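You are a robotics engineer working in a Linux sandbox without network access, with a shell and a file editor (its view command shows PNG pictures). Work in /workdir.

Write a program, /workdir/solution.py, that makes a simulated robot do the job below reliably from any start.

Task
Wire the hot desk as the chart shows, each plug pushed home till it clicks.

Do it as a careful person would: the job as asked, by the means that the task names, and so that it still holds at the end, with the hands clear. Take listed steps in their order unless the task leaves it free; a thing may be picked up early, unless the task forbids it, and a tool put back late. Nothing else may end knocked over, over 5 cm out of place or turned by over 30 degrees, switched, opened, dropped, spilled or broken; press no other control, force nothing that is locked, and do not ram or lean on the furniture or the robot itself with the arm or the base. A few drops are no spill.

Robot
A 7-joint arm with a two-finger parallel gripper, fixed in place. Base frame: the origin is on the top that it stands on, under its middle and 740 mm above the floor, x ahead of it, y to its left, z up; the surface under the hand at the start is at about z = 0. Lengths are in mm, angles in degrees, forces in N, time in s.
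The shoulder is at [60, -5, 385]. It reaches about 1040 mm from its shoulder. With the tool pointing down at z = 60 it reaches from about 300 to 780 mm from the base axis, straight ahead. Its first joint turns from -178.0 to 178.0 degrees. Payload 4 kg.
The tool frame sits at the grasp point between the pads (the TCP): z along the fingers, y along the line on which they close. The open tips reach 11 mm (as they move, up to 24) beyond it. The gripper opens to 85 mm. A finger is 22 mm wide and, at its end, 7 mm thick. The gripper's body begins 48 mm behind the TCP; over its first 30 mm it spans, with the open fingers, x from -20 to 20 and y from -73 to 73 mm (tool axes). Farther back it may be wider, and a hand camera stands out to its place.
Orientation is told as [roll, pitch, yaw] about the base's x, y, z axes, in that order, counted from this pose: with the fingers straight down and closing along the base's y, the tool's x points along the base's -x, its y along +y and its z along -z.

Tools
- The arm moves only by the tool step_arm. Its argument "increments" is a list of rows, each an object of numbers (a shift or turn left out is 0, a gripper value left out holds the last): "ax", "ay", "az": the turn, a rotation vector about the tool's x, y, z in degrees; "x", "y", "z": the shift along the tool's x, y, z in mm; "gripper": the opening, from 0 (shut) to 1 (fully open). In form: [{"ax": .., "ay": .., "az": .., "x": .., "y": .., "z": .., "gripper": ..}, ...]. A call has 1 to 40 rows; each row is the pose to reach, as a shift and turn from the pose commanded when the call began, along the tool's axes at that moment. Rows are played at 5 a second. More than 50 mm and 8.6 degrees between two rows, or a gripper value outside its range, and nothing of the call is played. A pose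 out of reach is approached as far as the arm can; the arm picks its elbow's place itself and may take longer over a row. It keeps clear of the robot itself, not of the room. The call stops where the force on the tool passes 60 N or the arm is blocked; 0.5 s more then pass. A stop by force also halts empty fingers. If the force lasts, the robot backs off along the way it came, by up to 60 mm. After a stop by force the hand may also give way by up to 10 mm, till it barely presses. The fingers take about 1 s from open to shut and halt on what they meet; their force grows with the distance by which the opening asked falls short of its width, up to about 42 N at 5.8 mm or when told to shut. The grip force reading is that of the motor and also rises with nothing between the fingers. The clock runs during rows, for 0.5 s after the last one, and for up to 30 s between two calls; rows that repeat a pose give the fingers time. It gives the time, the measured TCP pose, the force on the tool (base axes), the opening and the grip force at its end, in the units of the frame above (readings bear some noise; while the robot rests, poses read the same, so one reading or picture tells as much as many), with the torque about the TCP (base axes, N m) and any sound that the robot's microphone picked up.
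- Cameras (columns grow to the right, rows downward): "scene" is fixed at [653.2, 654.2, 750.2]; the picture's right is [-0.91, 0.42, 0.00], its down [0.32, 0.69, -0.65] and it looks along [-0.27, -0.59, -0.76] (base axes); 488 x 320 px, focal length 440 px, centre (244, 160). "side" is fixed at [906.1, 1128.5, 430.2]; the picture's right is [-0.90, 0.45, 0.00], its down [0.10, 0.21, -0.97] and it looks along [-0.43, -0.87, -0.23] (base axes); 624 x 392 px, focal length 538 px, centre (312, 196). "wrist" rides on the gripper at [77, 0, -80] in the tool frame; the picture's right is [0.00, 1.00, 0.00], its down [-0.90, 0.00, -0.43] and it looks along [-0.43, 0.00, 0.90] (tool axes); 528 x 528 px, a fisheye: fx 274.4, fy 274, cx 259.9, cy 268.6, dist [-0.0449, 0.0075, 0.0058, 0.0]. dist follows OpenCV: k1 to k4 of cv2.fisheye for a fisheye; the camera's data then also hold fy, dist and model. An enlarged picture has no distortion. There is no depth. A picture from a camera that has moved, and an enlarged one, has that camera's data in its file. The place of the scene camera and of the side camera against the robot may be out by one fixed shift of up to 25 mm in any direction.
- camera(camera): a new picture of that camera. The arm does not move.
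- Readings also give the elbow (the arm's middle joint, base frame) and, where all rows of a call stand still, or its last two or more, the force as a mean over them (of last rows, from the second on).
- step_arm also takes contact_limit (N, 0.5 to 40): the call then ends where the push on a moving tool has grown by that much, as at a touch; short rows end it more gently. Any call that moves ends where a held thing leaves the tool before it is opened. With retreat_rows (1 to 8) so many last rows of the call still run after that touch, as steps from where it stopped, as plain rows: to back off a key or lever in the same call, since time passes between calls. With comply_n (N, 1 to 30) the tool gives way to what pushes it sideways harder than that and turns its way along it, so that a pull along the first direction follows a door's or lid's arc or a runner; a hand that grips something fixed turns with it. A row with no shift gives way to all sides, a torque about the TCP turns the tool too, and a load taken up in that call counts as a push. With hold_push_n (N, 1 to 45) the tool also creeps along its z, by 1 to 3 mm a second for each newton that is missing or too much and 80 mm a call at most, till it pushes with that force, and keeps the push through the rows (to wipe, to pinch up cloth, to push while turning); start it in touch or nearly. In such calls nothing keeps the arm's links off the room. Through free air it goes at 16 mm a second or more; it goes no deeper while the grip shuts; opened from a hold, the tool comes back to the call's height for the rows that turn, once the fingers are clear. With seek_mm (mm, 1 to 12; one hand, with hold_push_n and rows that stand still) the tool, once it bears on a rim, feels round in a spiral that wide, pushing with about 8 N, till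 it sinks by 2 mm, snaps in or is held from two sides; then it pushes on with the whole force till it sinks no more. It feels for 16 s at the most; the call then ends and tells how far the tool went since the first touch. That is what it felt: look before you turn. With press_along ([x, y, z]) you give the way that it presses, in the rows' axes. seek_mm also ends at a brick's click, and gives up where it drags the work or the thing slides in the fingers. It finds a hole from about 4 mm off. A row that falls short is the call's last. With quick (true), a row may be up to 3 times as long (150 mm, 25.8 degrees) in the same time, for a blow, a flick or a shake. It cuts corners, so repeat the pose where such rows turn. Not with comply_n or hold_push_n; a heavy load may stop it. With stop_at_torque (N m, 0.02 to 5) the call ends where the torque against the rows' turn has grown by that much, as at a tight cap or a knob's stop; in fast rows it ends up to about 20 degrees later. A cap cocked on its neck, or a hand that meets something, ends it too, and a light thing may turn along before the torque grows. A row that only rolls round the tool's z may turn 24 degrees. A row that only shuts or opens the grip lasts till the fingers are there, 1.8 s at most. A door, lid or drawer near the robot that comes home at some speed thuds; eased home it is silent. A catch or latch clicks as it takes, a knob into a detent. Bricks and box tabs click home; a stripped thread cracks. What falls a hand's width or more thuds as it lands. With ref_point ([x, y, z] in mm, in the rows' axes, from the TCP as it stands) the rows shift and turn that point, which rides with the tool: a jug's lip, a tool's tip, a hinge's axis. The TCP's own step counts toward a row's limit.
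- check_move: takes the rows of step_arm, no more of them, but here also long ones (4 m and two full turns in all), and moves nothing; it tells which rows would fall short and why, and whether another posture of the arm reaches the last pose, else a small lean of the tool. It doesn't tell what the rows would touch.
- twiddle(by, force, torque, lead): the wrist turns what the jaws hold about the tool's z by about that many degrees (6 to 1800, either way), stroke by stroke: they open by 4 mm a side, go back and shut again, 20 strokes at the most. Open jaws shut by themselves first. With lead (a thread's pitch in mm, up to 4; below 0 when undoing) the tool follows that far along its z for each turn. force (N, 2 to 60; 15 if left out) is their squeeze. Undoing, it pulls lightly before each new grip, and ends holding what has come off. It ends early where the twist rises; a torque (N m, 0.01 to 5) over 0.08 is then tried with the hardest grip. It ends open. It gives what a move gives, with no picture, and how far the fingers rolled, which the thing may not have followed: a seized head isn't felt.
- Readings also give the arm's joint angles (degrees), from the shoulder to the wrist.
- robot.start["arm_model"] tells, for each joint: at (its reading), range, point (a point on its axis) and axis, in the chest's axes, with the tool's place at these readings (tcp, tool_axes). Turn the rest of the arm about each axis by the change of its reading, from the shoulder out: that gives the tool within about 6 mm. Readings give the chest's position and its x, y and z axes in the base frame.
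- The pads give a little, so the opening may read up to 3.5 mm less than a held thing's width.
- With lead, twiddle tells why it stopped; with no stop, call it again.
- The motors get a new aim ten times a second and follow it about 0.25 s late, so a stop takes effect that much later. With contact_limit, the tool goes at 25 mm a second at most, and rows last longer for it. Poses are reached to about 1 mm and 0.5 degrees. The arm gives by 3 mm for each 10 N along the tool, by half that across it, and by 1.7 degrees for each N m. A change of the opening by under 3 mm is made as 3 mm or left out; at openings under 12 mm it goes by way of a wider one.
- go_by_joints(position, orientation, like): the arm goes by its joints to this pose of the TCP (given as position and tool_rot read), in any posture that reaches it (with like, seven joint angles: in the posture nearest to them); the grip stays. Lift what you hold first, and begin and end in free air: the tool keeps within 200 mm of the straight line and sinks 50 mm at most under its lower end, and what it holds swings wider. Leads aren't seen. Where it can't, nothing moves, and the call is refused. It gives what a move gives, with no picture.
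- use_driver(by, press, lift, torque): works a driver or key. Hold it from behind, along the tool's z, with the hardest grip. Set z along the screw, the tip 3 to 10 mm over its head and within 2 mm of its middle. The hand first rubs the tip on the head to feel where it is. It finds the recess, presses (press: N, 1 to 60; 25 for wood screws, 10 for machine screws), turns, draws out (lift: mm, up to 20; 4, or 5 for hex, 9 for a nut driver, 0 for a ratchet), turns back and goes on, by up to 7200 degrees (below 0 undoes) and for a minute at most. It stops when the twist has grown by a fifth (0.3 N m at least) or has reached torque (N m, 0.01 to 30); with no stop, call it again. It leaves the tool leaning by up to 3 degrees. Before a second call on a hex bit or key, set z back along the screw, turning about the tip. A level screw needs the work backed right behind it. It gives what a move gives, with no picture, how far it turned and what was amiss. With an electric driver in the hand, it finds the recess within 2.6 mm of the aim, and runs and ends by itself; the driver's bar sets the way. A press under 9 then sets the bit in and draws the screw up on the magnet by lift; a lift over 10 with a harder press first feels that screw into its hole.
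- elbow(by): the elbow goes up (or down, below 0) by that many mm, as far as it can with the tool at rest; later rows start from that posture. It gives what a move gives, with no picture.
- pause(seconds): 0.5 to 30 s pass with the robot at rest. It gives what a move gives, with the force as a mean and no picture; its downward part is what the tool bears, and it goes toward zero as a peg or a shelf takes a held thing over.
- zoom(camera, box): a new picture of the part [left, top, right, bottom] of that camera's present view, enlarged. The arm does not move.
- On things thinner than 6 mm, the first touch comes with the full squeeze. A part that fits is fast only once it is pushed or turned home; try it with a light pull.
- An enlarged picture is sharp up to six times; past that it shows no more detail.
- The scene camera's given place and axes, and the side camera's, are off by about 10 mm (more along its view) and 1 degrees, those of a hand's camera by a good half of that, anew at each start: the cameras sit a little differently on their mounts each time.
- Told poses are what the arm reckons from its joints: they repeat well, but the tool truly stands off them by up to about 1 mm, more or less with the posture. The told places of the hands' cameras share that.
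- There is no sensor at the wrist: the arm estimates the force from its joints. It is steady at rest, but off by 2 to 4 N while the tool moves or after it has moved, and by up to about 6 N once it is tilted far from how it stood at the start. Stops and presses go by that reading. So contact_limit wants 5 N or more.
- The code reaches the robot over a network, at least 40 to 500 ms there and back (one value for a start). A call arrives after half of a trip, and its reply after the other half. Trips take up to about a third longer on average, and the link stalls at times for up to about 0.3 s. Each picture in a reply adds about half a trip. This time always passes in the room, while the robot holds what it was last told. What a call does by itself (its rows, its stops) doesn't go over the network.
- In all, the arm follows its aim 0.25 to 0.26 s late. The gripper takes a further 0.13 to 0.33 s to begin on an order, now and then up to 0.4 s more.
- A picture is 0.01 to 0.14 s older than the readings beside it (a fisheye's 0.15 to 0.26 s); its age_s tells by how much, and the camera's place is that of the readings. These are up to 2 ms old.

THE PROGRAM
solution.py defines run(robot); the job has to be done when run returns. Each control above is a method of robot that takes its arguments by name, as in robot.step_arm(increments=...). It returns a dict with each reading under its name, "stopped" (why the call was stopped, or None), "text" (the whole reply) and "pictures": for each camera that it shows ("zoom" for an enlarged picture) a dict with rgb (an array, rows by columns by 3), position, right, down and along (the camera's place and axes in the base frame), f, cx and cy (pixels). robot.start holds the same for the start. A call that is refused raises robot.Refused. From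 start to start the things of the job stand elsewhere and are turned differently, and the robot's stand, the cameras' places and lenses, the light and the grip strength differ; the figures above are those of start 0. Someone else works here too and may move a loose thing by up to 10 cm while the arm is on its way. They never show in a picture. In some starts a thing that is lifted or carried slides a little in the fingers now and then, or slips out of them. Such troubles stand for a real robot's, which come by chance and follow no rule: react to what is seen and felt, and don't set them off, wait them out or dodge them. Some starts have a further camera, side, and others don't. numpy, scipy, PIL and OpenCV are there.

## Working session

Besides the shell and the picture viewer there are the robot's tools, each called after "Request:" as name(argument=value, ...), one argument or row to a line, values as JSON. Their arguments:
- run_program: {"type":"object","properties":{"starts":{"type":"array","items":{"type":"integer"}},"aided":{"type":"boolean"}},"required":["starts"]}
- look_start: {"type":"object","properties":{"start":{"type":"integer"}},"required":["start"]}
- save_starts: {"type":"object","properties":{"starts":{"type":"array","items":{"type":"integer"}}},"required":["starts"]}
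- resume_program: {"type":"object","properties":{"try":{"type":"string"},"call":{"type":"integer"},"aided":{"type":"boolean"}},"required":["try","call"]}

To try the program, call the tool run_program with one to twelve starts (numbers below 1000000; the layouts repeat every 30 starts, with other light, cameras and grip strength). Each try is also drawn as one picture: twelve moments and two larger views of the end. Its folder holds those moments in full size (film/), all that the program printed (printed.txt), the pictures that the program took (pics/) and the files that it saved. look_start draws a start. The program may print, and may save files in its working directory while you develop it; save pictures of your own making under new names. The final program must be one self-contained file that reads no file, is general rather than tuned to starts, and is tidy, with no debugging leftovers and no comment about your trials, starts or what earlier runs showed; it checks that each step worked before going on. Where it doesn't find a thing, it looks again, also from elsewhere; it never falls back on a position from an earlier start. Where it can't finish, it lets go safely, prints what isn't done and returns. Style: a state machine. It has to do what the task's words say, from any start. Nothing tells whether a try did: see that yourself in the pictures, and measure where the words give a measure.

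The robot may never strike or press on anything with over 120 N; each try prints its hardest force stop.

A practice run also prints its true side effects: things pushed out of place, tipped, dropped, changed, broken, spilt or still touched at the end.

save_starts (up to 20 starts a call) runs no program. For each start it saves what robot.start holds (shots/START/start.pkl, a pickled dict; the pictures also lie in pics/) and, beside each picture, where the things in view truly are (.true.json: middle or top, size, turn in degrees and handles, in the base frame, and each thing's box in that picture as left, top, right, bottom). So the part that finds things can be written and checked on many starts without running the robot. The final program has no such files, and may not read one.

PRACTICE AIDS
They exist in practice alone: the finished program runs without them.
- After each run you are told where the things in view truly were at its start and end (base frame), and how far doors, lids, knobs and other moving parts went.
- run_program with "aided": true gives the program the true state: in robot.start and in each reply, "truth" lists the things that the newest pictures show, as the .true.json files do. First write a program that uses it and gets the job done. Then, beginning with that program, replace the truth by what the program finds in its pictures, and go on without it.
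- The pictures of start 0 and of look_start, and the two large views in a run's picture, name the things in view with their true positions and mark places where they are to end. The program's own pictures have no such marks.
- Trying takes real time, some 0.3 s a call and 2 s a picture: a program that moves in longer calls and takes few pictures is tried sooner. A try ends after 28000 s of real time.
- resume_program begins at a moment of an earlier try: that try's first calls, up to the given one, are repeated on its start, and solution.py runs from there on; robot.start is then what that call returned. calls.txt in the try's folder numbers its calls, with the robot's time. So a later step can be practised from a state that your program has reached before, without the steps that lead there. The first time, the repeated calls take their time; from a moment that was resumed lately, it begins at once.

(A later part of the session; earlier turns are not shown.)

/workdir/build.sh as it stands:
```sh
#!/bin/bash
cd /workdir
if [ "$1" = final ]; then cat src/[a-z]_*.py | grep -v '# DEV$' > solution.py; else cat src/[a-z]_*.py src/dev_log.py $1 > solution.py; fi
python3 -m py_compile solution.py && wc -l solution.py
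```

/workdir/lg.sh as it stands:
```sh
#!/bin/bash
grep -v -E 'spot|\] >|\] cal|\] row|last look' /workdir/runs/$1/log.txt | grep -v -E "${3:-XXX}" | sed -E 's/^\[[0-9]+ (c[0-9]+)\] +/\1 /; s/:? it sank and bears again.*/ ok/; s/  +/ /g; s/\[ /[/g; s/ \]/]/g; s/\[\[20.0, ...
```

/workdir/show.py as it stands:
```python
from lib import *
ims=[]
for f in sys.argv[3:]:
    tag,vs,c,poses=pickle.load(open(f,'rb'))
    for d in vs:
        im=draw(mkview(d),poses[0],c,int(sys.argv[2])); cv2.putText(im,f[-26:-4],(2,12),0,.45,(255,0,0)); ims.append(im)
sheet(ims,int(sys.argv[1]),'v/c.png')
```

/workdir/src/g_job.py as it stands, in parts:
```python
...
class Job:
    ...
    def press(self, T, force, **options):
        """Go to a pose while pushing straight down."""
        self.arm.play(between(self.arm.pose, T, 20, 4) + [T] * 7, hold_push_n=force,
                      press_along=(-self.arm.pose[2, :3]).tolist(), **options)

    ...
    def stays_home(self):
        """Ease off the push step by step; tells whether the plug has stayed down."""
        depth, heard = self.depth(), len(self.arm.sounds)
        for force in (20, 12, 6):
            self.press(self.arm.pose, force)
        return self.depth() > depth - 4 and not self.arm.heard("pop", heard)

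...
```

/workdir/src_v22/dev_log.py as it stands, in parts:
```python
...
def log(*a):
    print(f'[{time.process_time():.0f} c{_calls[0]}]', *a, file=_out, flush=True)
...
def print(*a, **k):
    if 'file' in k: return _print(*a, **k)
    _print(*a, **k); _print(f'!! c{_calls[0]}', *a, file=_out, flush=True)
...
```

```bash
cd /workdir; ./lg.sh 027_start122 170 'seen|spot|eased|hold 1[0-9.]+ 0.[5-9][0-9]* -?0.[0-9] -?[01] ' | head -75; echo; ./lg.sh 027_start121 170 'seen|spot|eased|hold 1[0-9.]+ 0.[5-9][0-9]* -?0.[0-9] -?[01] ' | head -120
```

```text
c58 drift [-0.3 0.8 0.4] looks 7 n 39 9 miss 0.0 0.1 row [671.7 268.8 0.3] -134.9
c64 FORCED white [[207.0, -259.0], [273.0, -257.0], [420.0, -179.0], [140.0, -267.0], [139.0, -267.0], [138.0, -267.0]]
c68 inspect white 0.7 [208.4 -260.4 2.5] 180 [0 0.] 
c68 plan HOIST [-0.0 0 -1.]
c79 cord opening 2.8 1.1
c98 FORCED black [[481.0, -80.0], [490.0, -79.0], [489.0, -79.0], [249.0, -72.0], [549.0, -252.0], [628.0, -172.0]]
c105 inspect black 1.0 [481.7 -79.2 2.5] -173 [0 0.] 
c105 plan HOIST [0.4 0.0 -0.9]
c111 cord opening 2.4 5.3
c147 inspect yellow 0.9 [444.3 -105.8 6.2] -4 [-0.5 -0.2] 
c147 plan ('panel PHONE', False) [0.8 -0.0 -0.5]
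c175 light panel PHONE 7.9 [0.1 -0.1]
c177 parked 8.3
c184 inspect yellow panel PHONE 1.0 [350.0 0.1 58.0] -96 [-89.8 -0.0] 
c184 plan ('phone LINE', True) [0.5 -0 -0.8]
c206 light phone LINE 0.6 [-0.1 0.0]
c207 firm 0.6
c208 seek 5.6 [1.2 0.6] ok
c210 push phone LINE 22 0 6.2 [] [1.1 0.4]
c211 push phone LINE 25 0 6.5 [] [1.0 0.4]
c212 push phone LINE 25 3 6.9 [] [2.0 0.3]
c213 push phone LINE 25 -3 8.0 [] [-0.0 0.5]
c214 push phone LINE 25 6 9.4 [] [0.9 0.6]
c215 push phone LINE 25 -6 14.9 ['snap'] [-1.5 0.4]
c220 withdraw off [-3.2 -2.1 -1.7] None [-1.7 -2.2 0.1]
c236 no plan direct_plan yellow [224 -46.] -173
c246 inspect yellow 0.9 [223.7 -47.8 8.7] -175 [-12.0 -0.8] [[20.0, 5.5], [20.0, 20.0]]
c246 plan (None, False) [0.1 -0.0 -0.9]
!! c257 take: the fingers met something beside the yellow plug
c274 no plan direct_plan yellow [224 -46.] -173
c285 inspect yellow 0.9 [223.9 -47.9 8.5] -175 [-11.6 -0.4] [[20.0, 5.5], [20.0, 20.0]]
c285 plan (None, False) [0.1 -0.0 -0.9]
!! c294 take: the fingers met something beside the yellow plug
c316 drag touch yellow 12.8 [-1.7 -0.7 2.4]
c317 dragged 12.6 [-1.2 -0.8 5.3]
c325 no plan direct_plan yellow [216 -78.] -165
c337 inspect yellow 0.9 [217.0 -78.9 7.3] -165 [-6.5 -0.3] 
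c337 plan (None, False) [0.0 0.0 -1.]
c379 inspect yellow 0.9 [237.0 -122.8 6.3] -146 [-0.6 0.7] 
c379 plan ('panel PHONE', True) [-0.6 -0.4 -0.5]
c402 light panel PHONE 7.1 [-0 -0.1]
c436 inspect white 0.9 [105.0 -94.1 11.8] 70 [15.4 0.2] 
c436 plan ('dock USB', True) [0.3 0.8 -0.4]
c448 hold 18.1 0.8 0.5 47 
c460 hold 9.9 0.7 0.9 43 
c467 hold 9.9 0.7 1.0 -1 
c469 light dock USB -0.1 [0.5 -0.6]
c470 firm -0.1
c471 seek 4.0 [5.3 -0.6] ok
c472 back 3.9 [5.1 -0.6]
c474 push dock USB 22 0 5.7 [] [4.8 -0.1]
c475 push dock USB 25 0 8.9 ['snap'] [0.5 0.5]
c480 withdraw off [3.7 -4.5 -2.4] None [-1.5 -1.7 -2.]
c507 inspect white 0.9 [255.7 -162.1 4.6] -32 [-0.0 0.0] 
c507 plan ('light USB', True) [0.7 -0.4 -0.5]
c534 light light USB 3.1 [-0.7 -0.2]
c537 push light USB 22 0 10.1 ['snap'] [-0.6 -0.0]
c570 inspect black 0.9 [295.8 -272.5 5.7] 13 [-0.6 0.5] 
c570 plan ('panel POWER', True) [0.7 0.1 -0.5]
c598 light panel POWER 4.9 [0.0 0.2]
c628 inspect black 0.2 [214.9 -207.8 7.9] 133 [-5.7 60.2] [[20.0, 2.5], [20.0, 20.0]]
!! c628 inspect: the black plug does not show clearly
c656 inspect black 0.2 [214.3 -208.0 8.0] 131 [-7.2 -25.4] [[20.0, 2.5], [20.0, 20.0]]
!! c656 inspect: the black plug does not show clearly
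c687 inspect black 0.8 [222.0 -218.3 7.0] -58 [-4.6 11.4] [[2.5, 20.0], [20.0, 20.0]]
c687 plan ('dock POWER', True) [0.4 -0.6 -0.6]
c705 shut 40 12.5
c718 light dock POWER 4.3 [-0.0 -0.1]
c721 push dock POWER 22 0 11.0 ['snap'] [-0.0 -0.4]
c743 inspect blue 0.9 [75.7 -192.9 6.2] 175 [-0.5 0.4] 
c743 plan ('dock DATA', True) [-0.8 0.0 -0.5]
c773 light dock DATA 6.8 [-0.4 -0.7]
c776 push dock DATA 22 0 9.6 [] [-0.3 -0.7]
c777 push dock DATA 25 0 13.1 ['snap'] [-0.3 -0.6]
c802 inspect blue 0.9 [370.6 -163.7 6.2] -70 [-0.6 0.1] 

c51 drift [-0.4 1.0 0.7] looks 7 n 40 9 miss 0.0 0.1 row [285.4 384.4 -0.1] -0.0
c56 FORCED white [[274.0, -144.0], [171.0, -115.0], [126.0, -100.0], [347.0, -152.0], [191.0, -125.0], [89.0, -95.0]]
c62 inspect white 0.8 [281 -144 2.5] 0 [0 0.] 
c62 plan HOIST [0.0 0 -1.]
c71 cord opening 2.4 2.0
c87 FORCED black [[294.0, -71.0], [290.0, -70.0], [357.0, -84.0], [316.0, -78.0], [180.0, -65.0], [179.0, -65.0]]
c91 inspect black 1.0 [295 -69 2.5] 165 [0 0.] 
c91 plan HOIST [-0.0 0.0 -1.]
c100 cord opening 2.8 1.1
c117 no plan direct_plan yellow [630 -46.] 15
c128 inspect yellow 0.9 [629.5 -45.6 6.7] 11 [-0.4 -0.4] 
c137 drag touch yellow 17.3 [0.4 0.5 3.3]
c138 dragged 6.7 [0.9 0.5 2.]
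c159 inspect yellow 0.9 [234.2 -119.6 6.7] -171 [-0.5 0.0] [[15.5, 20.0], [20.0, 20.0]]
c159 plan ('panel SPARE', False) [-0.4 -0.0 -0.8]
c182 light panel SPARE 4.0 [0.1 -0.2]
c183 firm 8.1
c185 parked 8.1
c197 inspect yellow panel SPARE 1.0 [399.6 -0.1 58.3] 52 [-88.8 0.7] 
c197 plan ('phone LINE', True) [0.5 0.0 -0.8]
c222 light phone LINE 3.9 [0.0 0.3]
c223 firm 7.8
c226 push phone LINE 22 0 12.7 ['snap'] [0.1 0.1]
c237 no plan direct_plan yellow [586 -48.] 7
c237 no plan detour_plan yellow [586 -48.] 7
c249 drag touch yellow 17.2 [-1.7 0.2 3.4]
c250 dragged 4.8 [-0.5 -0.8 2.3]
c260 no plan direct_plan yellow [588 -60.] -8
c270 inspect yellow 0.9 [588.0 -60.6 7.0] -6 [1.9 -0.4] 
c270 plan (None, False) [0.6 0.3 -0.6]
c281 opening 0.0
!! c281 take: the fingers did not close on the yellow plug alone
c310 drag touch yellow 17.1 [-0.8 -0.4 2.4]
c311 dragged 4.9 [-0.4 0.7 4.1]
c330 no plan direct_plan yellow [588 -60.] 0
c340 inspect yellow 0.9 [587.7 -60.9 6.8] -3 [1.2 0.0] 
c340 plan (None, False) [0.5 0.4 -0.7]
c355 hold 15.6 0.7 4.8 0 
!! c355 carry: no free way for the yellow plug
c375 no plan direct_plan yellow [592 -70.] 0
c387 inspect yellow 0.9 [592.1 -70.0 6.8] -5 [1.1 -0.0] 
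c387 plan (None, False) [0.6 0.2 -0.7]
c403 hold 16.0 0.7 0.4 86 
c416 no plan direct_plan yellow [562 -274.] -75
c428 inspect yellow 0.9 [563.8 -275.0 6.9] -76 [-0.8 1.9] 
c428 plan (None, False) [0.3 -0.2 -0.8]
c439 hold 16.0 0.6 1.2 76 
c458 inspect yellow phone LINE 0.9 [502.2 0.8 42.3] -98 [-87.2 -0.4] 
!! c458 inspect: the yellow plug cannot be taken as it lies
c466 no plan hoist_plan yellow [502 1.] -98
c466 no plan direct_plan yellow [500 -284.] -83
c477 inspect yellow 0.9 [499.4 -283.1 6.8] -84 [-0.5 -0.5] 
c477 plan (None, False) [0.2 -0.0 -0.9]
c493 hold 16.0 0.5 1.5 85 
c505 no plan hoist_plan yellow [502 1.] -98
c512 inspect yellow 0.9 [319.6 -222.1 6.8] -129 [-0.3 0.8] 
c512 plan ('panel PHONE', True) [-0.2 -0.3 -0.8]
c538 light panel PHONE 6.7 [0.3 -0.3]
c541 push panel PHONE 22 0 13.4 ['snap'] [0.2 -0.1]
c563 inspect black 0.8 [161.3 -139.4 6.1] 18 [0.0 89.7] 
c563 plan ('panel POWER', True) [0.5 0.1 -0.8]
c591 light panel POWER 3.4 [-0.0 0.2]
c594 push panel POWER 22 0 8.4 ['snap'] [0.2 -0.1]
c614 inspect black 1.0 [174.9 -84.4 10.5] -117 [-22.3 -0.5] 
c614 plan ('dock POWER', True) [-0.2 -0.4 -0.8]
c638 light dock POWER 4.2 [-0.0 -0.6]
c664 inspect white 0.9 [210.6 -153.0 5.4] -168 [-0.3 -2.6] [[16.0, 20.0], [20.0, 20.0]]
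c664 plan ('dock USB', True) [-0.5 -0.1 -0.8]
c690 light dock USB 1.9 [0.1 -0.2]
c691 firm 4.5
c719 inspect white 0.9 [387.5 -110.2 8.4] -26 [-16.3 2.0] 
c719 plan ('light USB', True) [0.5 -0.2 -0.7]
c741 light light USB 2.4 [0.1 -0.4]
c742 firm 4.4
c745 push light USB 22 0 8.9 ['snap'] [-0.1 -0.2]
c770 inspect blue 0.9 [13.3 -142.7 6.8] 160 [-0.6 -1.2] 
c770 plan ('dock DATA', True) [-0.7 0.2 -0.5]
c795 light dock DATA 7.6 [0.0 -0.6]
c798 push dock DATA 22 0 13.0 ['snap'] [0.1 -0.3]
c822 inspect blue 0.9 [364.9 -171.5 6.7] -59 [-0.6 0.2] 
c822 plan ('panel DATA', True) [0.4 -0.7 -0.5]
c848 light panel DATA 6.6 [-0.0 -0.2]
c851 push panel DATA 22 0 13.1 ['snap'] [-0 -0.2]
!! c875 The black plug has come loose from panel POWER.
c894 inspect black panel POWER 0.9 [249.0 0.4 55.7] -4 [-88.0 0.2] 
c894 plan ('panel POWER', True) [0 0.5 -0.8]
c908 push panel POWER 22 0 10.9 [] [-0.2 -0.3]
c909 push panel POWER 25 0 10.9 [] [-0.1 -0.1]
!! c935 All plugs are home.
```

```bash
cd /workdir && grep -E 'c5(7[0-9]|8[0-9]|9[0-9]|6[0-9])\]|c60[0-3]\]|seen|c9[01][0-9]\]' runs/027_start121/log.txt | grep -v spot | cut -c1-150; grep -h 'seen.*POWER' runs/02[3-7]_start*/log.txt | awk '{print $4,$(NF)}' | sort | uniq -c | tr '\n' ';'
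```

```text
[91 c563]   inspect black  0.89 [ 161.39 -139.43    6.18] 18 [ 0.02 89.72] [[20.0, 20.0], [20.0, 20.0]]
[93 c563]   plan ('panel POWER', True) [ 0.54  0.18 -0.82]
[93 c563] > take
[93 c573]   last look 0.9 [ 0.68 -0.02  0.4 ] [ 0.03  0.26 -0.  ]
[94 c578]   hold 12.0 0.72 -0.2 0 
[94 c578] > carry
[94 c586] > insert
[94 c589]   hold 12.0 0.7 -0.0 0 
[94 c591]   light panel POWER 3.4 [-0.02  0.29]
[94 c592] > push_home
[94 c594]   push panel POWER 22 0 8.4 ['snap'] [ 0.25 -0.15]
[94 c597] > release
[94 c597]   eased [-2.58 -3.27  6.54] 8.0
[94 c598]   eased, open [-0.71 -1.26  0.58] 8.0
[94 c600] > survey
[125 c862]   seen light USB 0 0.94 0.3
[125 c863]   seen dock POWER None 0.94 0.7
[125 c864]   seen dock DATA None 0.83 0.8
[125 c865]   seen dock USB None 0.93 0.8
[125 c869]   seen panel POWER 0 0.97 2.9
[126 c872]   seen panel POWER -0.5 1.0 2.1
[126 c875]   seen panel POWER 0.5 1.0 2.9
[126 c876]   seen panel DATA None 0.94 0.1
[126 c877]   seen panel PHONE None 1.0 1.3
[126 c880]   seen panel PHONE 0 1.0 -0.0
[127 c883]   seen phone LINE 0 0.91 0.0
[130 c904]   last look 0.94 [ 0.92 -1.23  0.07] [-0.77 -0.3   2.04]
[130 c906] > push_home
[130 c908]   push panel POWER 22 0 10.9 [] [-0.21 -0.3 ]
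[130 c909]   push panel POWER 25 0 10.9 [] [-0.13 -0.19]
[130 c912] > release
[130 c912]   eased [-0.66 -2.47  6.77] 10.8
[130 c913]   eased, open [-0.25 -1.43  0.13] 10.7
[130 c915] > survey
[130 c915] > verify
[131 c919]   seen light USB 0 0.85 0.7
[131 c920]   seen dock POWER None 0.94 1.2
[131 c921]   seen dock DATA None 0.85 1.3
[131 c925]   seen dock DATA 0 0.91 -0.1
[131 c926]   seen dock USB None 0.91 -0.2
[132 c927]   seen panel POWER None 1.0 0.9
[132 c930]   seen panel DATA 0 1.0 0.1
[132 c931]   seen panel PHONE None 1.0 0.1
[132 c934]   seen phone LINE 0 0.91 -0.0
      2 dock -0.2;      2 dock -0.5;      2 dock -0.6;      1 dock -0.7;      1 dock -0.9;      1 dock -1.2;      1 dock -1.3;      1 dock 0.1;      1 dock 0.4;      1 dock 0.5;      1 dock 0.7;      1 dock 0.8;      1 dock 1.2;      1 dock 1.3;      1 dock 1.9;      2 panel -0.0;      1 panel -0.2;      1 panel -0.6;      1 panel -1.0;      1 panel -1.4;      2 panel -1.5;      1 panel -1.7;      1 panel -2.2;      1 panel 0.5;      1 panel 0.6;      1 panel 0.8;      1 panel 0.9;      2 panel 1.9;      1 panel 2.0;      1 panel 2.1;      1 panel 2.6;      2 panel 2.9;
```

```bash
cd /workdir && python3 - <<'E'
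import glob,re,collections
D=collections.defaultdict(list)
for f in sorted(glob.glob('runs/02[3-7]_start*/log.txt')):
    sock=None;last=None;st=None
    for l in open(f):
        m=re.search(r'light (\w+ \w+) ',l)
        if m and '  light' in l: sock=m.group(1); last=16
        m=re.search(r'push (\w+ \w+) (\d+) (-?\d)',l)
        if m: last=m.group(2)+'/'+m.group(3)
        if '> park' in l: st='park'
        if '> push_home' in l: st='home'
        if 'eased, open' in l and st=='home': D[sock.split()[1]].append((float(l.split()[-1]),last))
for k,v in D.items(): print(k,sorted(v,key=lambda a:a[0]))
E
```

```text
LINE [(13.7, 16), (13.8, 16), (13.8, '22/0'), (14.3, '25/-3'), (14.6, '25/-3'), (14.9, '25/-6'), (15.2, '25/0'), (15.3, '25/-3'), (16.6, '22/0')]
PHONE [(6.4, '25/-6'), (13.0, '22/0'), (13.1, '22/0'), (13.1, 16), (13.3, '22/0'), (13.4, 16), (13.6, 16), (13.6, 16), (13.8, 16)]
POWER [(8.0, '22/0'), (9.3, 16), (9.7, '22/0'), (10.0, '22/0'), (10.0, 16), (11.0, '22/0'), (11.0, '22/0'), (11.1, 16), (11.1, '22/0'), (11.2, 16), (11.7, '22/0'), (11.7, '22/0'), (11.7, 16), (12.1, 16)]
USB [(8.8, 16), (8.9, 16), (8.9, 16), (8.9, '22/0'), (8.9, '25/0'), (9.1, '22/0'), (9.4, '22/0'), (9.7, '22/0'), (9.8, 16), (9.9, '22/0'), (10.0, '22/0'), (10.2, 16), (10.4, '22/0'), (10.7, 16)]
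DATA [(9.2, '25/0'), (10.7, '25/0'), (11.0, '25/0'), (12.4, '22/0'), (12.7, '22/0'), (12.8, '22/0'), (12.8, '22/0'), (12.9, '22/0'), (12.9, '25/0'), (13.1, '22/0'), (13.1, '22/0'), (13.4, '25/-3'), (13.6, 16), (13.8, 16), (13.8, '22/0'), (14.7, '22/0'), (15.9, 16)]
```

```bash
cd /workdir && python3 - <<'E'
def sub(f,a,b,n=1):
    s=open(f).read(); assert s.count(a)==1,(f,a,s.count(a)); open(f,'w').write(s.replace(a,b))
G='src/g_job.py'
sub(G,'''        """Ease off the push step by step; tells whether the plug has stayed down."""
        depth, heard = self.depth(), len(self.arm.sounds)
        for force in (20, 12, 6):
''','''        """Follow a click through, then ease off step by step; tells whether the plug stays down."""
        depth, heard = self.depth(), len(self.arm.sounds)
        if depth < self.plug.kind.nose[0] - 0.5:
            self.press(self.arm.pose, 26)
            log('  follow', round(depth, 1), round(self.depth(), 1))  # DEV
        for force in (20, 12, 6):
''')
E
./build.sh
```

```text
2221 solution.py
```

Request:
run_program(
  starts=[150,153,156,158,159,160,161,162,163,164,165,166],
)

```text
start 150: the program ran to its end; ended at 1310 s after 649 calls; force stops 0; side effects: none; picture: runs/028_start150/film.png
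truly, at the start (base frame, mm): blue lead middle [346.0, 177.0, 4.0]; blue plug middle [464.0, 339.0, 7.0], turned -42.0 degrees; blue plug middle [229.0, 15.0, 7.0], turned 138.0 degrees; white lead middle [369.0, 186.0, 2.0]; white plug middle [540.0, 286.0, 5.0], turned -54.0 degrees; white plug middle [202.0, 82.0, 5.0], turned 132.0 degrees; yellow lead middle [311.0, -13.0, 3.0]; yellow plug middle [416.0, 160.0, 7.0], turned -31.0 degrees; yellow plug middle [207.0, -187.0, 7.0], turned 149.0 degrees; black lead middle [469.0, 100.0, 3.0]; black plug middle [598.0, 254.0, 6.0], turned -40.0 degrees; black plug middle [340.0, -54.0, 6.0], turned 140.0 degrees; corner brush middle [677.0, 476.0, 11.0], turned 45.0 degrees
truly, at the end (base frame, mm): blue lead middle [586.0, 46.0, 129.0]; blue plug middle [495.0, 21.0, 52.0], turned 45.0 degrees; blue plug middle [622.0, 148.0, 44.0], turned 45.0 degrees; white lead middle [684.0, 121.0, 96.0]; white plug middle [707.0, 233.0, 38.0], turned 45.0 degrees; white plug middle [590.0, 116.0, 46.0], turned 45.0 degrees; yellow lead middle [445.0, -71.0, 96.0]; yellow plug middle [460.0, -14.0, 52.0], turned 45.0 degrees; yellow plug middle [352.0, -122.0, 42.0], turned 45.0 degrees; black lead middle [628.0, 70.0, 102.0]; black plug middle [654.0, 180.0, 45.0], turned 45.0 degrees; black plug middle [531.0, 57.0, 54.0], turned -46.0 degrees
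push_home: the blue plug does not click into dock DATA
All plugs are home.

start 153: the program ran to its end; ended at 1260 s after 616 calls; force stops 0; side effects: none; picture: runs/028_start153/film.png
truly, at the start (base frame, mm): blue lead middle [341.0, 127.0, 3.0]; blue plug middle [478.0, 276.0, 7.0], turned -42.0 degrees; blue plug middle [205.0, -23.0, 7.0], turned 138.0 degrees; white lead middle [308.0, 178.0, 2.0]; white plug middle [442.0, 328.0, 5.0], turned -42.0 degrees; white plug middle [175.0, 28.0, 5.0], turned 138.0 degrees; yellow lead middle [361.0, 30.0, 3.0]; yellow plug middle [477.0, 196.0, 7.0], turned -35.0 degrees; yellow plug middle [244.0, -136.0, 7.0], turned 145.0 degrees; black lead middle [447.0, 84.0, 4.0]; black plug middle [605.0, 207.0, 6.0], turned -49.0 degrees; black plug middle [275.0, -21.0, 6.0], turned 116.0 degrees; wiring chart middle [699.0, -67.0, 140.0], turned -139.0 degrees
truly, at the end (base frame, mm): blue lead middle [592.0, 57.0, 133.0]; blue plug middle [622.0, 148.0, 44.0], turned 45.0 degrees; blue plug middle [495.0, 21.0, 52.0], turned 45.0 degrees; white lead middle [679.0, 171.0, 135.0]; white plug middle [707.0, 233.0, 38.0], turned 45.0 degrees; white plug middle [591.0, 117.0, 46.0], turned 45.0 degrees; yellow lead middle [414.0, -108.0, 74.0]; yellow plug middle [460.0, -14.0, 52.0], turned -135.0 degrees; yellow plug middle [352.0, -122.0, 42.0], turned 45.0 degrees; black lead middle [627.0, 89.0, 132.0]; black plug middle [654.0, 180.0, 45.0], turned 45.0 degrees; black plug middle [530.0, 56.0, 53.0], turned 45.0 degrees
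All plugs are home.

start 156: the program ran to its end; ended at 1471 s after 729 calls; force stops 0; side effects: none; picture: runs/028_start156/film.png
truly, at the start (base frame, mm): blue lead middle [264.0, 147.0, 3.0]; blue plug middle [383.0, 311.0, 7.0], turned -36.0 degrees; blue plug middle [145.0, -16.0, 7.0], turned 144.0 degrees; white lead middle [430.0, 214.0, 2.0]; white plug middle [546.0, 377.0, 5.0], turned -35.0 degrees; white plug middle [313.0, 50.0, 5.0], turned 145.0 degrees; yellow lead middle [350.0, 5.0, 3.0]; yellow plug middle [477.0, 162.0, 7.0], turned -39.0 degrees; yellow plug middle [222.0, -153.0, 7.0], turned 141.0 degrees; black lead middle [461.0, 91.0, 3.0]; black plug middle [597.0, 238.0, 6.0], turned -44.0 degrees; black plug middle [333.0, -64.0, 6.0], turned 143.0 degrees; wiring chart middle [616.0, -131.0, 140.0], turned -128.0 degrees
truly, at the end (base frame, mm): blue lead middle [486.0, 29.0, 73.0]; blue plug middle [460.0, -14.0, 52.0], turned 45.0 degrees; blue plug middle [587.0, 113.0, 44.0], turned 45.0 degrees; white lead middle [637.0, 114.0, 134.0]; white plug middle [672.0, 198.0, 38.0], turned 45.0 degrees; white plug middle [555.0, 81.0, 46.0], turned 45.0 degrees; yellow lead middle [359.0, -118.0, 52.0]; yellow plug middle [424.0, -50.0, 52.0], turned 45.0 degrees; yellow plug middle [317.0, -157.0, 42.0], turned 46.0 degrees; black lead middle [581.0, 58.0, 141.0]; black plug middle [619.0, 145.0, 45.0], turned 45.0 degrees; black plug middle [495.0, 21.0, 53.0], turned 44.0 degrees
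take: the yellow plug does not come up
inspect: the yellow plug does not show clearly
All plugs are home.

start 158: the program ran to its end; ended at 4175 s after 2003 calls; force stops 0; side effects: none; picture: runs/028_start158/film.png
truly, at the start (base frame, mm): blue lead middle [334.0, 175.0, 3.0]; blue plug middle [449.0, 341.0, 7.0], turned -35.0 degrees; blue plug middle [219.0, 8.0, 7.0], turned 145.0 degrees; white lead middle [459.0, 125.0, 2.0]; white plug middle [595.0, 272.0, 5.0], turned -43.0 degrees; white plug middle [324.0, -23.0, 5.0], turned 137.0 degrees; yellow lead middle [360.0, -17.0, 3.0]; yellow plug middle [503.0, 126.0, 7.0], turned -45.0 degrees; yellow plug middle [217.0, -160.0, 7.0], turned 135.0 degrees; black lead middle [451.0, 4.0, 3.0]; black plug middle [587.0, 151.0, 6.0], turned -43.0 degrees; black plug middle [315.0, -144.0, 6.0], turned 137.0 degrees; corner brush middle [677.0, 405.0, 11.0], turned 45.0 degrees
truly, at the end (base frame, mm): blue lead middle [593.0, 23.0, 92.0]; blue plug middle [623.0, 78.0, 44.0], turned 45.0 degrees; blue plug middle [495.0, -49.0, 52.0], turned 45.0 degrees; white lead middle [673.0, 81.0, 134.0]; white plug middle [707.0, 163.0, 38.0], turned 45.0 degrees; white plug middle [591.0, 46.0, 45.0], turned 45.0 degrees; yellow lead middle [375.0, -162.0, 65.0]; yellow plug middle [459.0, -85.0, 52.0], turned -135.0 degrees; yellow plug middle [352.0, -192.0, 42.0], turned -135.0 degrees; black lead middle [618.0, 23.0, 140.0]; black plug middle [654.0, 110.0, 45.0], turned 45.0 degrees; black plug middle [530.0, -14.0, 53.0], turned 45.0 degrees
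carry: no free way for the yellow plug
inspect: the yellow plug is no longer there
inspect: the yellow plug is no longer there
inspect: the yellow plug does not show clearly
take: the fingers met something beside the black plug
push_home: the white plug does not click into dock USB
All plugs are home.

start 159: the program ran to its end; ended at 1168 s after 575 calls; force stops 0; side effects: none; picture: runs/028_start159/film.png
truly, at the start (base frame, mm): blue lead middle [410.0, 266.0, 4.0]; blue plug middle [516.0, 439.0, 7.0], turned -32.0 degrees; blue plug middle [313.0, 88.0, 10.0], turned 156.0 degrees; white lead middle [394.0, 185.0, 2.0]; white plug middle [538.0, 323.0, 5.0], turned -46.0 degrees; white plug middle [235.0, 62.0, 5.0], turned 127.0 degrees; yellow lead middle [324.0, 101.0, 3.0]; yellow plug middle [478.0, 232.0, 7.0], turned -49.0 degrees; yellow plug middle [169.0, -30.0, 7.0], turned 130.0 degrees; black lead middle [383.0, 82.0, 3.0]; black plug middle [536.0, 213.0, 6.0], turned -49.0 degrees; black plug middle [231.0, -48.0, 6.0], turned 131.0 degrees; wiring chart middle [711.0, 11.0, 140.0], turned -136.0 degrees
truly, at the end (base frame, mm): blue lead middle [510.0, 81.0, 79.0]; blue plug middle [587.0, 184.0, 45.0], turned 45.0 degrees; blue plug middle [459.0, 57.0, 52.0], turned 44.0 degrees; white lead middle [621.0, 160.0, 79.0]; white plug middle [672.0, 269.0, 38.0], turned -135.0 degrees; white plug middle [555.0, 152.0, 46.0], turned 45.0 degrees; yellow lead middle [363.0, -25.0, 59.0]; yellow plug middle [426.0, 22.0, 53.0], turned -135.0 degrees; yellow plug middle [317.0, -86.0, 42.0], turned 45.0 degrees; black lead middle [530.0, 125.0, 57.0]; black plug middle [619.0, 216.0, 45.0], turned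 -136.0 degrees; black plug middle [496.0, 92.0, 53.0], turned 45.0 degrees
All plugs are home.

start 160: the program ran to its end; ended at 1287 s after 609 calls; force stops 0; side effects: none; picture: runs/028_start160/film.png
truly, at the start (base frame, mm): blue lead middle [340.0, 164.0, 3.0]; blue plug middle [492.0, 297.0, 7.0], turned -49.0 degrees; blue plug middle [187.0, 31.0, 7.0], turned 131.0 degrees; white lead middle [496.0, 153.0, 2.0]; white plug middle [642.0, 291.0, 5.0], turned -47.0 degrees; white plug middle [350.0, 15.0, 5.0], turned 133.0 degrees; yellow lead middle [384.0, -46.0, 3.0]; yellow plug middle [513.0, 111.0, 7.0], turned -39.0 degrees; yellow plug middle [255.0, -202.0, 7.0], turned 141.0 degrees; black lead middle [503.0, 54.0, 3.0]; black plug middle [638.0, 203.0, 6.0], turned -42.0 degrees; black plug middle [368.0, -94.0, 6.0], turned 138.0 degrees; corner brush middle [712.0, 440.0, 11.0], turned 45.0 degrees
truly, at the end (base frame, mm): blue lead middle [599.0, 22.0, 143.0]; blue plug middle [658.0, 113.0, 44.0], turned 44.0 degrees; blue plug middle [531.0, -14.0, 52.0], turned 45.0 degrees; white lead middle [718.0, 107.0, 125.0]; white plug middle [743.0, 198.0, 38.0], turned 45.0 degrees; white plug middle [626.0, 81.0, 46.0], turned 45.0 degrees; yellow lead middle [466.0, -125.0, 144.0]; yellow plug middle [495.0, -50.0, 52.0], turned 45.0 degrees; yellow plug middle [388.0, -157.0, 42.0], turned 45.0 degrees; black lead middle [651.0, 47.0, 132.0]; black plug middle [690.0, 145.0, 45.0], turned 45.0 degrees; black plug middle [566.0, 21.0, 53.0], turned -45.0 degrees
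All plugs are home.

start 161: the program ran to its end; ended at 1282 s after 646 calls; force stops 1, the hardest at 60 N; side effects: none; picture: runs/028_start161/film.png
truly, at the start (base frame, mm): blue lead middle [525.0, 248.0, 3.0]; blue plug middle [678.0, 381.0, 7.0], turned -49.0 degrees; blue plug middle [371.0, 118.0, 7.0], turned 131.0 degrees; white lead middle [331.0, 168.0, 2.0]; white plug middle [442.0, 335.0, 5.0], turned -34.0 degrees; white plug middle [220.0, 1.0, 5.0], turned 146.0 degrees; yellow lead middle [338.0, 18.0, 5.0]; yellow plug middle [411.0, 206.0, 8.0], turned -10.0 degrees; yellow plug middle [236.0, -156.0, 7.0], turned 150.0 degrees; black lead middle [435.0, 61.0, 3.0]; black plug middle [573.0, 206.0, 6.0], turned -44.0 degrees; black plug middle [297.0, -85.0, 6.0], turned 137.0 degrees; wiring chart middle [681.0, -50.0, 140.0], turned -138.0 degrees; corner brush middle [677.0, 476.0, 11.0], turned 45.0 degrees; thumb nut middle [728.0, 424.0, 7.0], turned 45.0 degrees
truly, at the end (base frame, mm): blue lead middle [546.0, 58.0, 106.0]; blue plug middle [623.0, 148.0, 44.0], turned 45.0 degrees; blue plug middle [495.0, 21.0, 52.0], turned 45.0 degrees; white lead middle [674.0, 172.0, 63.0]; white plug middle [707.0, 233.0, 38.0], turned 45.0 degrees; white plug middle [591.0, 116.0, 46.0], turned 45.0 degrees; yellow lead middle [438.0, -77.0, 87.0]; yellow plug middle [460.0, -14.0, 52.0], turned 45.0 degrees; yellow plug middle [352.0, -122.0, 42.0], turned 45.0 degrees; black lead middle [618.0, 88.0, 137.0]; black plug middle [654.0, 180.0, 45.0], turned 45.0 degrees; black plug middle [531.0, 56.0, 54.0], turned 45.0 degrees
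carry: no free way for the yellow plug
All plugs are home.

start 162: the program ran to its end; ended at 1899 s after 913 calls; force stops 0; side effects: none; picture: runs/028_start162/film.png
truly, at the start (base frame, mm): blue lead middle [293.0, 143.0, 3.0]; blue plug middle [443.0, 279.0, 7.0], turned -48.0 degrees; blue plug middle [143.0, 7.0, 7.0], turned 132.0 degrees; white lead middle [403.0, 158.0, 2.0]; white plug middle [534.0, 310.0, 5.0], turned -41.0 degrees; white plug middle [273.0, 5.0, 5.0], turned 139.0 degrees; yellow lead middle [324.0, 10.0, 3.0]; yellow plug middle [467.0, 154.0, 7.0], turned -45.0 degrees; yellow plug middle [181.0, -133.0, 7.0], turned 135.0 degrees; black lead middle [343.0, -23.0, 3.0]; black plug middle [480.0, 122.0, 6.0], turned -43.0 degrees; black plug middle [205.0, -169.0, 6.0], turned 137.0 degrees; wiring chart middle [651.0, -83.0, 140.0], turned -142.0 degrees
truly, at the end (base frame, mm): blue lead middle [528.0, -2.0, 74.0]; blue plug middle [552.0, 78.0, 44.0], turned 44.0 degrees; blue plug middle [424.0, -50.0, 52.0], turned 45.0 degrees; white lead middle [610.0, 104.0, 135.0]; white plug middle [637.0, 163.0, 38.0], turned 45.0 degrees; white plug middle [520.0, 46.0, 46.0], turned 45.0 degrees; yellow lead middle [311.0, -147.0, 82.0]; yellow plug middle [281.0, -193.0, 42.0], turned -135.0 degrees; yellow plug middle [389.0, -85.0, 53.0], turned 45.0 degrees; black lead middle [530.0, 29.0, 79.0]; black plug middle [583.0, 110.0, 45.0], turned -135.0 degrees; black plug middle [459.0, -14.0, 53.0], turned 45.0 degrees
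The yellow plug has come loose from panel PHONE.
The yellow plug has come loose from phone LINE.
take: the yellow plug has shifted far in the fingers
All plugs are home.

start 163: the program ran to its end; ended at 1217 s after 686 calls; force stops 1, the hardest at 200 N; side effects: none; picture: runs/028_start163/film.png
truly, at the start (base frame, mm): blue lead middle [532.0, 218.0, 3.0]; blue plug middle [707.0, 320.0, 7.0], turned -60.0 degrees; blue plug middle [357.0, 117.0, 7.0], turned 120.0 degrees; white lead middle [497.0, 137.0, 2.0]; white plug middle [662.0, 250.0, 5.0], turned -55.0 degrees; white plug middle [333.0, 22.0, 5.0], turned 125.0 degrees; yellow lead middle [433.0, 15.0, 3.0]; yellow plug middle [544.0, 183.0, 7.0], turned -37.0 degrees; yellow plug middle [313.0, -146.0, 7.0], turned 142.0 degrees; black lead middle [447.0, 63.0, 4.0]; black plug middle [608.0, 176.0, 6.0], turned -44.0 degrees; black plug middle [279.0, -41.0, 6.0], turned 130.0 degrees; wiring chart middle [649.0, -175.0, 140.0], turned -128.0 degrees
truly, at the end (base frame, mm): blue lead middle [597.0, 26.0, 144.0]; blue plug middle [658.0, 113.0, 44.0], turned 45.0 degrees; blue plug middle [531.0, -14.0, 52.0], turned 45.0 degrees; white lead middle [716.0, 109.0, 127.0]; white plug middle [743.0, 198.0, 38.0], turned 45.0 degrees; white plug middle [626.0, 81.0, 46.0], turned 45.0 degrees; yellow lead middle [477.0, -115.0, 97.0]; yellow plug middle [495.0, -50.0, 52.0], turned 45.0 degrees; yellow plug middle [387.0, -157.0, 42.0], turned 44.0 degrees; black lead middle [630.0, 62.0, 144.0]; black plug middle [690.0, 145.0, 45.0], turned -135.0 degrees; black plug middle [566.0, 21.0, 53.0], turned -135.0 degrees
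take: the fingers did not close on the yellow plug alone
All plugs are home.

start 164: the program ran to its end; ended at 2849 s after 1473 calls; force stops 1, the hardest at 60 N; side effects: none; picture: runs/028_start164/film.png
truly, at the start (base frame, mm): blue lead middle [606.0, 132.0, 3.0]; blue plug middle [410.0, 184.0, 7.0], turned 74.0 degrees; blue plug middle [802.0, 84.0, 7.0], turned -104.0 degrees; white lead middle [550.0, 171.0, 2.0]; white plug middle [353.0, 134.0, 5.0], turned 100.0 degrees; white plug middle [747.0, 207.0, 5.0], turned -79.0 degrees; yellow lead middle [581.0, 256.0, 3.0]; yellow plug middle [378.0, 260.0, 7.0], turned 89.0 degrees; yellow plug middle [783.0, 251.0, 7.0], turned -91.0 degrees; black lead middle [620.0, 300.0, 3.0]; black plug middle [419.0, 302.0, 6.0], turned 89.0 degrees; black plug middle [820.0, 298.0, 6.0], turned -91.0 degrees
truly, at the end (base frame, mm): blue lead middle [502.0, 434.0, 114.0]; blue plug middle [405.0, 385.0, 44.0], turned 180.0 degrees; blue plug middle [585.0, 385.0, 52.0], turned -180.0 degrees; white lead middle [360.0, 390.0, 52.0]; white plug middle [451.0, 385.0, 46.0], turned 0.0 degrees; white plug middle [285.0, 385.0, 38.0], turned 0.0 degrees; yellow lead middle [696.0, 364.0, 48.0]; yellow plug middle [635.0, 385.0, 52.0], turned -180.0 degrees; yellow plug middle [788.0, 385.0, 42.0], turned 180.0 degrees; black lead middle [470.0, 415.0, 75.0]; black plug middle [360.0, 385.0, 45.0], turned 0.0 degrees; black plug middle [536.0, 385.0, 53.0], turned -179.0 degrees
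take: the yellow plug does not come up
inspect: the yellow plug does not show clearly
carry: no free way for the yellow plug
carry: no free way for the yellow plug
carry: no free way for the white plug
The black plug has come loose from panel POWER.
carry: no free way for the white plug
The blue plug has come loose from dock DATA.
All plugs are home.

start 165: the program ran to its end; ended at 904 s after 513 calls; force stops 0; side effects: none; picture: runs/028_start165/film.png
truly, at the start (base frame, mm): blue lead middle [613.0, 126.0, 3.0]; blue plug middle [416.0, 172.0, 7.0], turned 77.0 degrees; blue plug middle [810.0, 80.0, 7.0], turned -103.0 degrees; white lead middle [445.0, 218.0, 2.0]; white plug middle [245.0, 229.0, 5.0], turned 87.0 degrees; white plug middle [645.0, 206.0, 5.0], turned -93.0 degrees; yellow lead middle [664.0, 227.0, 3.0]; yellow plug middle [466.0, 268.0, 7.0], turned 78.0 degrees; yellow plug middle [862.0, 185.0, 7.0], turned -102.0 degrees; black lead middle [630.0, 272.0, 3.0]; black plug middle [434.0, 315.0, 6.0], turned 78.0 degrees; black plug middle [826.0, 228.0, 6.0], turned -103.0 degrees; wiring chart middle [531.0, 581.0, 140.0], turned -9.0 degrees
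truly, at the end (base frame, mm): blue lead middle [514.0, 404.0, 142.0]; blue plug middle [405.0, 385.0, 44.0], turned -180.0 degrees; blue plug middle [585.0, 385.0, 52.0], turned -180.0 degrees; white lead middle [368.0, 429.0, 127.0]; white plug middle [285.0, 385.0, 38.0], turned -180.0 degrees; white plug middle [450.0, 385.0, 46.0], turned 180.0 degrees; yellow lead middle [712.0, 438.0, 121.0]; yellow plug middle [635.0, 385.0, 51.0], turned -180.0 degrees; yellow plug middle [787.0, 385.0, 42.0], turned 180.0 degrees; black lead middle [445.0, 426.0, 136.0]; black plug middle [360.0, 385.0, 45.0], turned -180.0 degrees; black plug middle [535.0, 385.0, 53.0], turned 180.0 degrees
All plugs are home.

start 166: the program ran to its end; ended at 1859 s after 1003 calls; force stops 1, the hardest at 60 N; side effects: none; picture: runs/028_start166/film.png
truly, at the start (base frame, mm): blue lead middle [277.0, 181.0, 3.0]; blue plug middle [391.0, 348.0, 7.0], turned -34.0 degrees; blue plug middle [162.0, 14.0, 7.0], turned 146.0 degrees; white lead middle [402.0, 140.0, 2.0]; white plug middle [553.0, 270.0, 5.0], turned -49.0 degrees; white plug middle [249.0, 11.0, 5.0], turned 131.0 degrees; yellow lead middle [301.0, -16.0, 3.0]; yellow plug middle [367.0, 175.0, 7.0], turned -8.0 degrees; yellow plug middle [200.0, -191.0, 7.0], turned 147.0 degrees; black lead middle [452.0, 63.0, 3.0]; black plug middle [592.0, 206.0, 6.0], turned -44.0 degrees; black plug middle [311.0, -81.0, 6.0], turned 136.0 degrees; corner brush middle [641.0, 440.0, 11.0], turned 45.0 degrees; thumb nut middle [693.0, 389.0, 7.0], turned 45.0 degrees; corner brush middle [698.0, 497.0, 11.0], turned 45.0 degrees; axle plate middle [781.0, 357.0, 14.0], turned -45.0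 degrees
truly, at the end (base frame, mm): blue lead middle [558.0, 23.0, 133.0]; blue plug middle [587.0, 113.0, 44.0], turned 45.0 degrees; blue plug middle [460.0, -14.0, 52.0], turned 45.0 degrees; white lead middle [645.0, 107.0, 125.0]; white plug middle [672.0, 198.0, 38.0], turned 45.0 degrees; white plug middle [555.0, 81.0, 46.0], turned 45.0 degrees; yellow lead middle [365.0, -72.0, 72.0]; yellow plug middle [424.0, -49.0, 52.0], turned 45.0 degrees; yellow plug middle [317.0, -157.0, 41.0], turned -135.0 degrees; black lead middle [572.0, 110.0, 104.0]; black plug middle [619.0, 145.0, 45.0], turned -45.0 degrees; black plug middle [495.0, 21.0, 53.0], turned -44.0 degrees
take: the black plug has moved
take: the fingers did not close on the black plug alone
All plugs are home.
```

```bash
cd /workdir; for s in 161 163 164 166; do echo == $s; grep -B7 -A3 ' stopped ' runs/028_start$s/log.txt | grep -v 'spot\|eased' | cut -c1-220; done
```

```text
== 161
[128 c324] > choose
[128 c324]   no plan direct_plan black [374. -46.] 0
[128 c324]   no plan detour_plan black [374. -46.] 0
[129 c324] > drag
[129 c329]   drag touch black 11.600073108106518 [ 0.6 -1.2  1.5]
[129 c330]    stopped step_arm stopped in row 12: the force on the tool passed its limit at 60 N (the readings are from after the stop); the  [-2.0, -0.1, 0.2]
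[129 c330]   dragged 11.899999999999999 [-2.  -0.1  0.2] stopped in row 12: the force on the tool passed its limit at 60 N (the readings are from after the stop); the commanded pose is now the measured one
[129 c332] > survey
== 163
[20 c153] > choose
[20 c153]   no plan direct_plan yellow [258. -74.] -158
[21 c153] > inspect
[23 c163]   inspect yellow  0.96 [258.24 -75.17   6.76] -157 [-4.56  0.48] [[20.0, 5.5], [20.0, 20.0]]
[23 c163]   plan ('panel PHONE', True) [-0.37 -0.16 -0.92]
[23 c163] > take
[23 c176]   last look 0.98 [ 0.24 -0.06 -0.01] [ 0.01 -0.01  0.16]
[23 c178]    stopped step_arm stopped in row 1: the force on the tool passed its limit at 200 N (the readings are from after the stop); the  [0.7, 1.6, -2.5]
[23 c178]   opening 0.0
!! c178 take: the fingers did not close on the yellow plug alone
[23 c178] > recover
== 164
[10 c105] > choose
[10 c105] > inspect
[12 c112]   inspect yellow panel SPARE 1.0 [400.34   0.48  57.95] -113 [-88.97  -0.41] [[20.0, 20.0], [20.0, 20.0]]
[12 c112]   plan ('phone LINE', True) [ 0.49 -0.01 -0.87]
[12 c112] > take
[12 c124]   last look 0.98 [-0.26 -0.08  0.61] [0.55 0.74 0.14]
[12 c127]    stopped step_arm stopped in row 2: the force on the tool passed its limit at 60 N (the readings are from after the stop); the c [-2.5, 0.4, 7.5]
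!! c128 take: the yellow plug does not come up
[12 c128] > recover
[12 c131] > survey
== 166
!! c807 take: the black plug has moved
[101 c807] > recover
[101 c810] > survey
[104 c826] > choose
[104 c826] > drag
[104 c837]   drag touch black 16.300182770071423 [0.  0.4 1.4]
[104 c838]    stopped step_arm stopped in row 12: the force on the tool passed its limit at 60 N (the readings are from after the stop); the  [-0.8, -0.8, 0.6]
[104 c838]   dragged 11.500182770071426 [-0.8 -0.8  0.6] stopped in row 12: the force on the tool passed its limit at 60 N (the readings are from after the stop); the commanded pose is now the measured one
[104 c840] > survey
[105 c847] > choose
```

```bash
cd /workdir && sed -n 172,182p runs/028_start163/calls.txt; python3 show.py 2 700 $(python3 dn.py 028_start163 163 176); cat dn.py; grep -A14 'c178\] > recover' runs/028_start163/log.txt | cut -c1-170; grep -n "200 N" -r runs/028_start163/*.txt | cut -c1-600
```

```text
172 311.6 s step_arm
173 312.6 s step_arm
174 313.7 s step_arm
175 314.9 s pause
176 315.0 s zoom
177 317.7 s step_arm
178 319.0 s step_arm
179 321.4 s step_arm
180 324.2 s step_arm
181 325.6 s go_by_joints
182 327.4 s go_by_joints
import sys,re,glob
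# dn.py RUN call... : dump files of the log lines with these call numbers
r='runs/'+sys.argv[1]; fs=sorted(glob.glob(r+'/d[0-9]*.pkl')); n=0; out=[]
for line in open(r+'/log.txt'):
    m=re.search(r'c(\d+)\]   (inspect|last look|hold|seen|shut) ',line)
    if m:
        k=2 if m[2]=='shut' else 1
        if m[1] in sys.argv[2:]: out+=fs[n:n+k]
        n+=k
print(*out)
[23 c178] > recover
[23 c181] > survey
[24 c187]   spot blue [ -58. -112.] 165 0.08
[24 c187]   spot blue [ 328. -214.] -15 0.09
[24 c187]   spot black [ 504. -158.] -30 0.0
[24 c187]   spot black [122. -74.] -172 0.09
[24 c187]   spot white [ 416. -166.] -8 0.02
[24 c187]   spot yellow [244. -74.] -165 0.15
[24 c187]   spot white [ 22. -94.] 180 0.0
[24 c187] > choose
[25 c187]   no plan direct_plan yellow [244. -74.] -165
[25 c187] > inspect
[27 c199]   inspect yellow  0.97 [244.09 -74.3    6.12] -162 [-0.61  1.41] [[20.0, 5.5], [20.0, 20.0]]
[27 c199]   plan (None, False) [-0.07 -0.02 -1.  ]
[27 c199] > take
runs/028_start163/log.txt:62:[23 c178]    stopped step_arm stopped in row 1: the force on the tool passed its limit at 200 N (the readings are from after the stop); the  [0.7, 1.6, -2.5]
```

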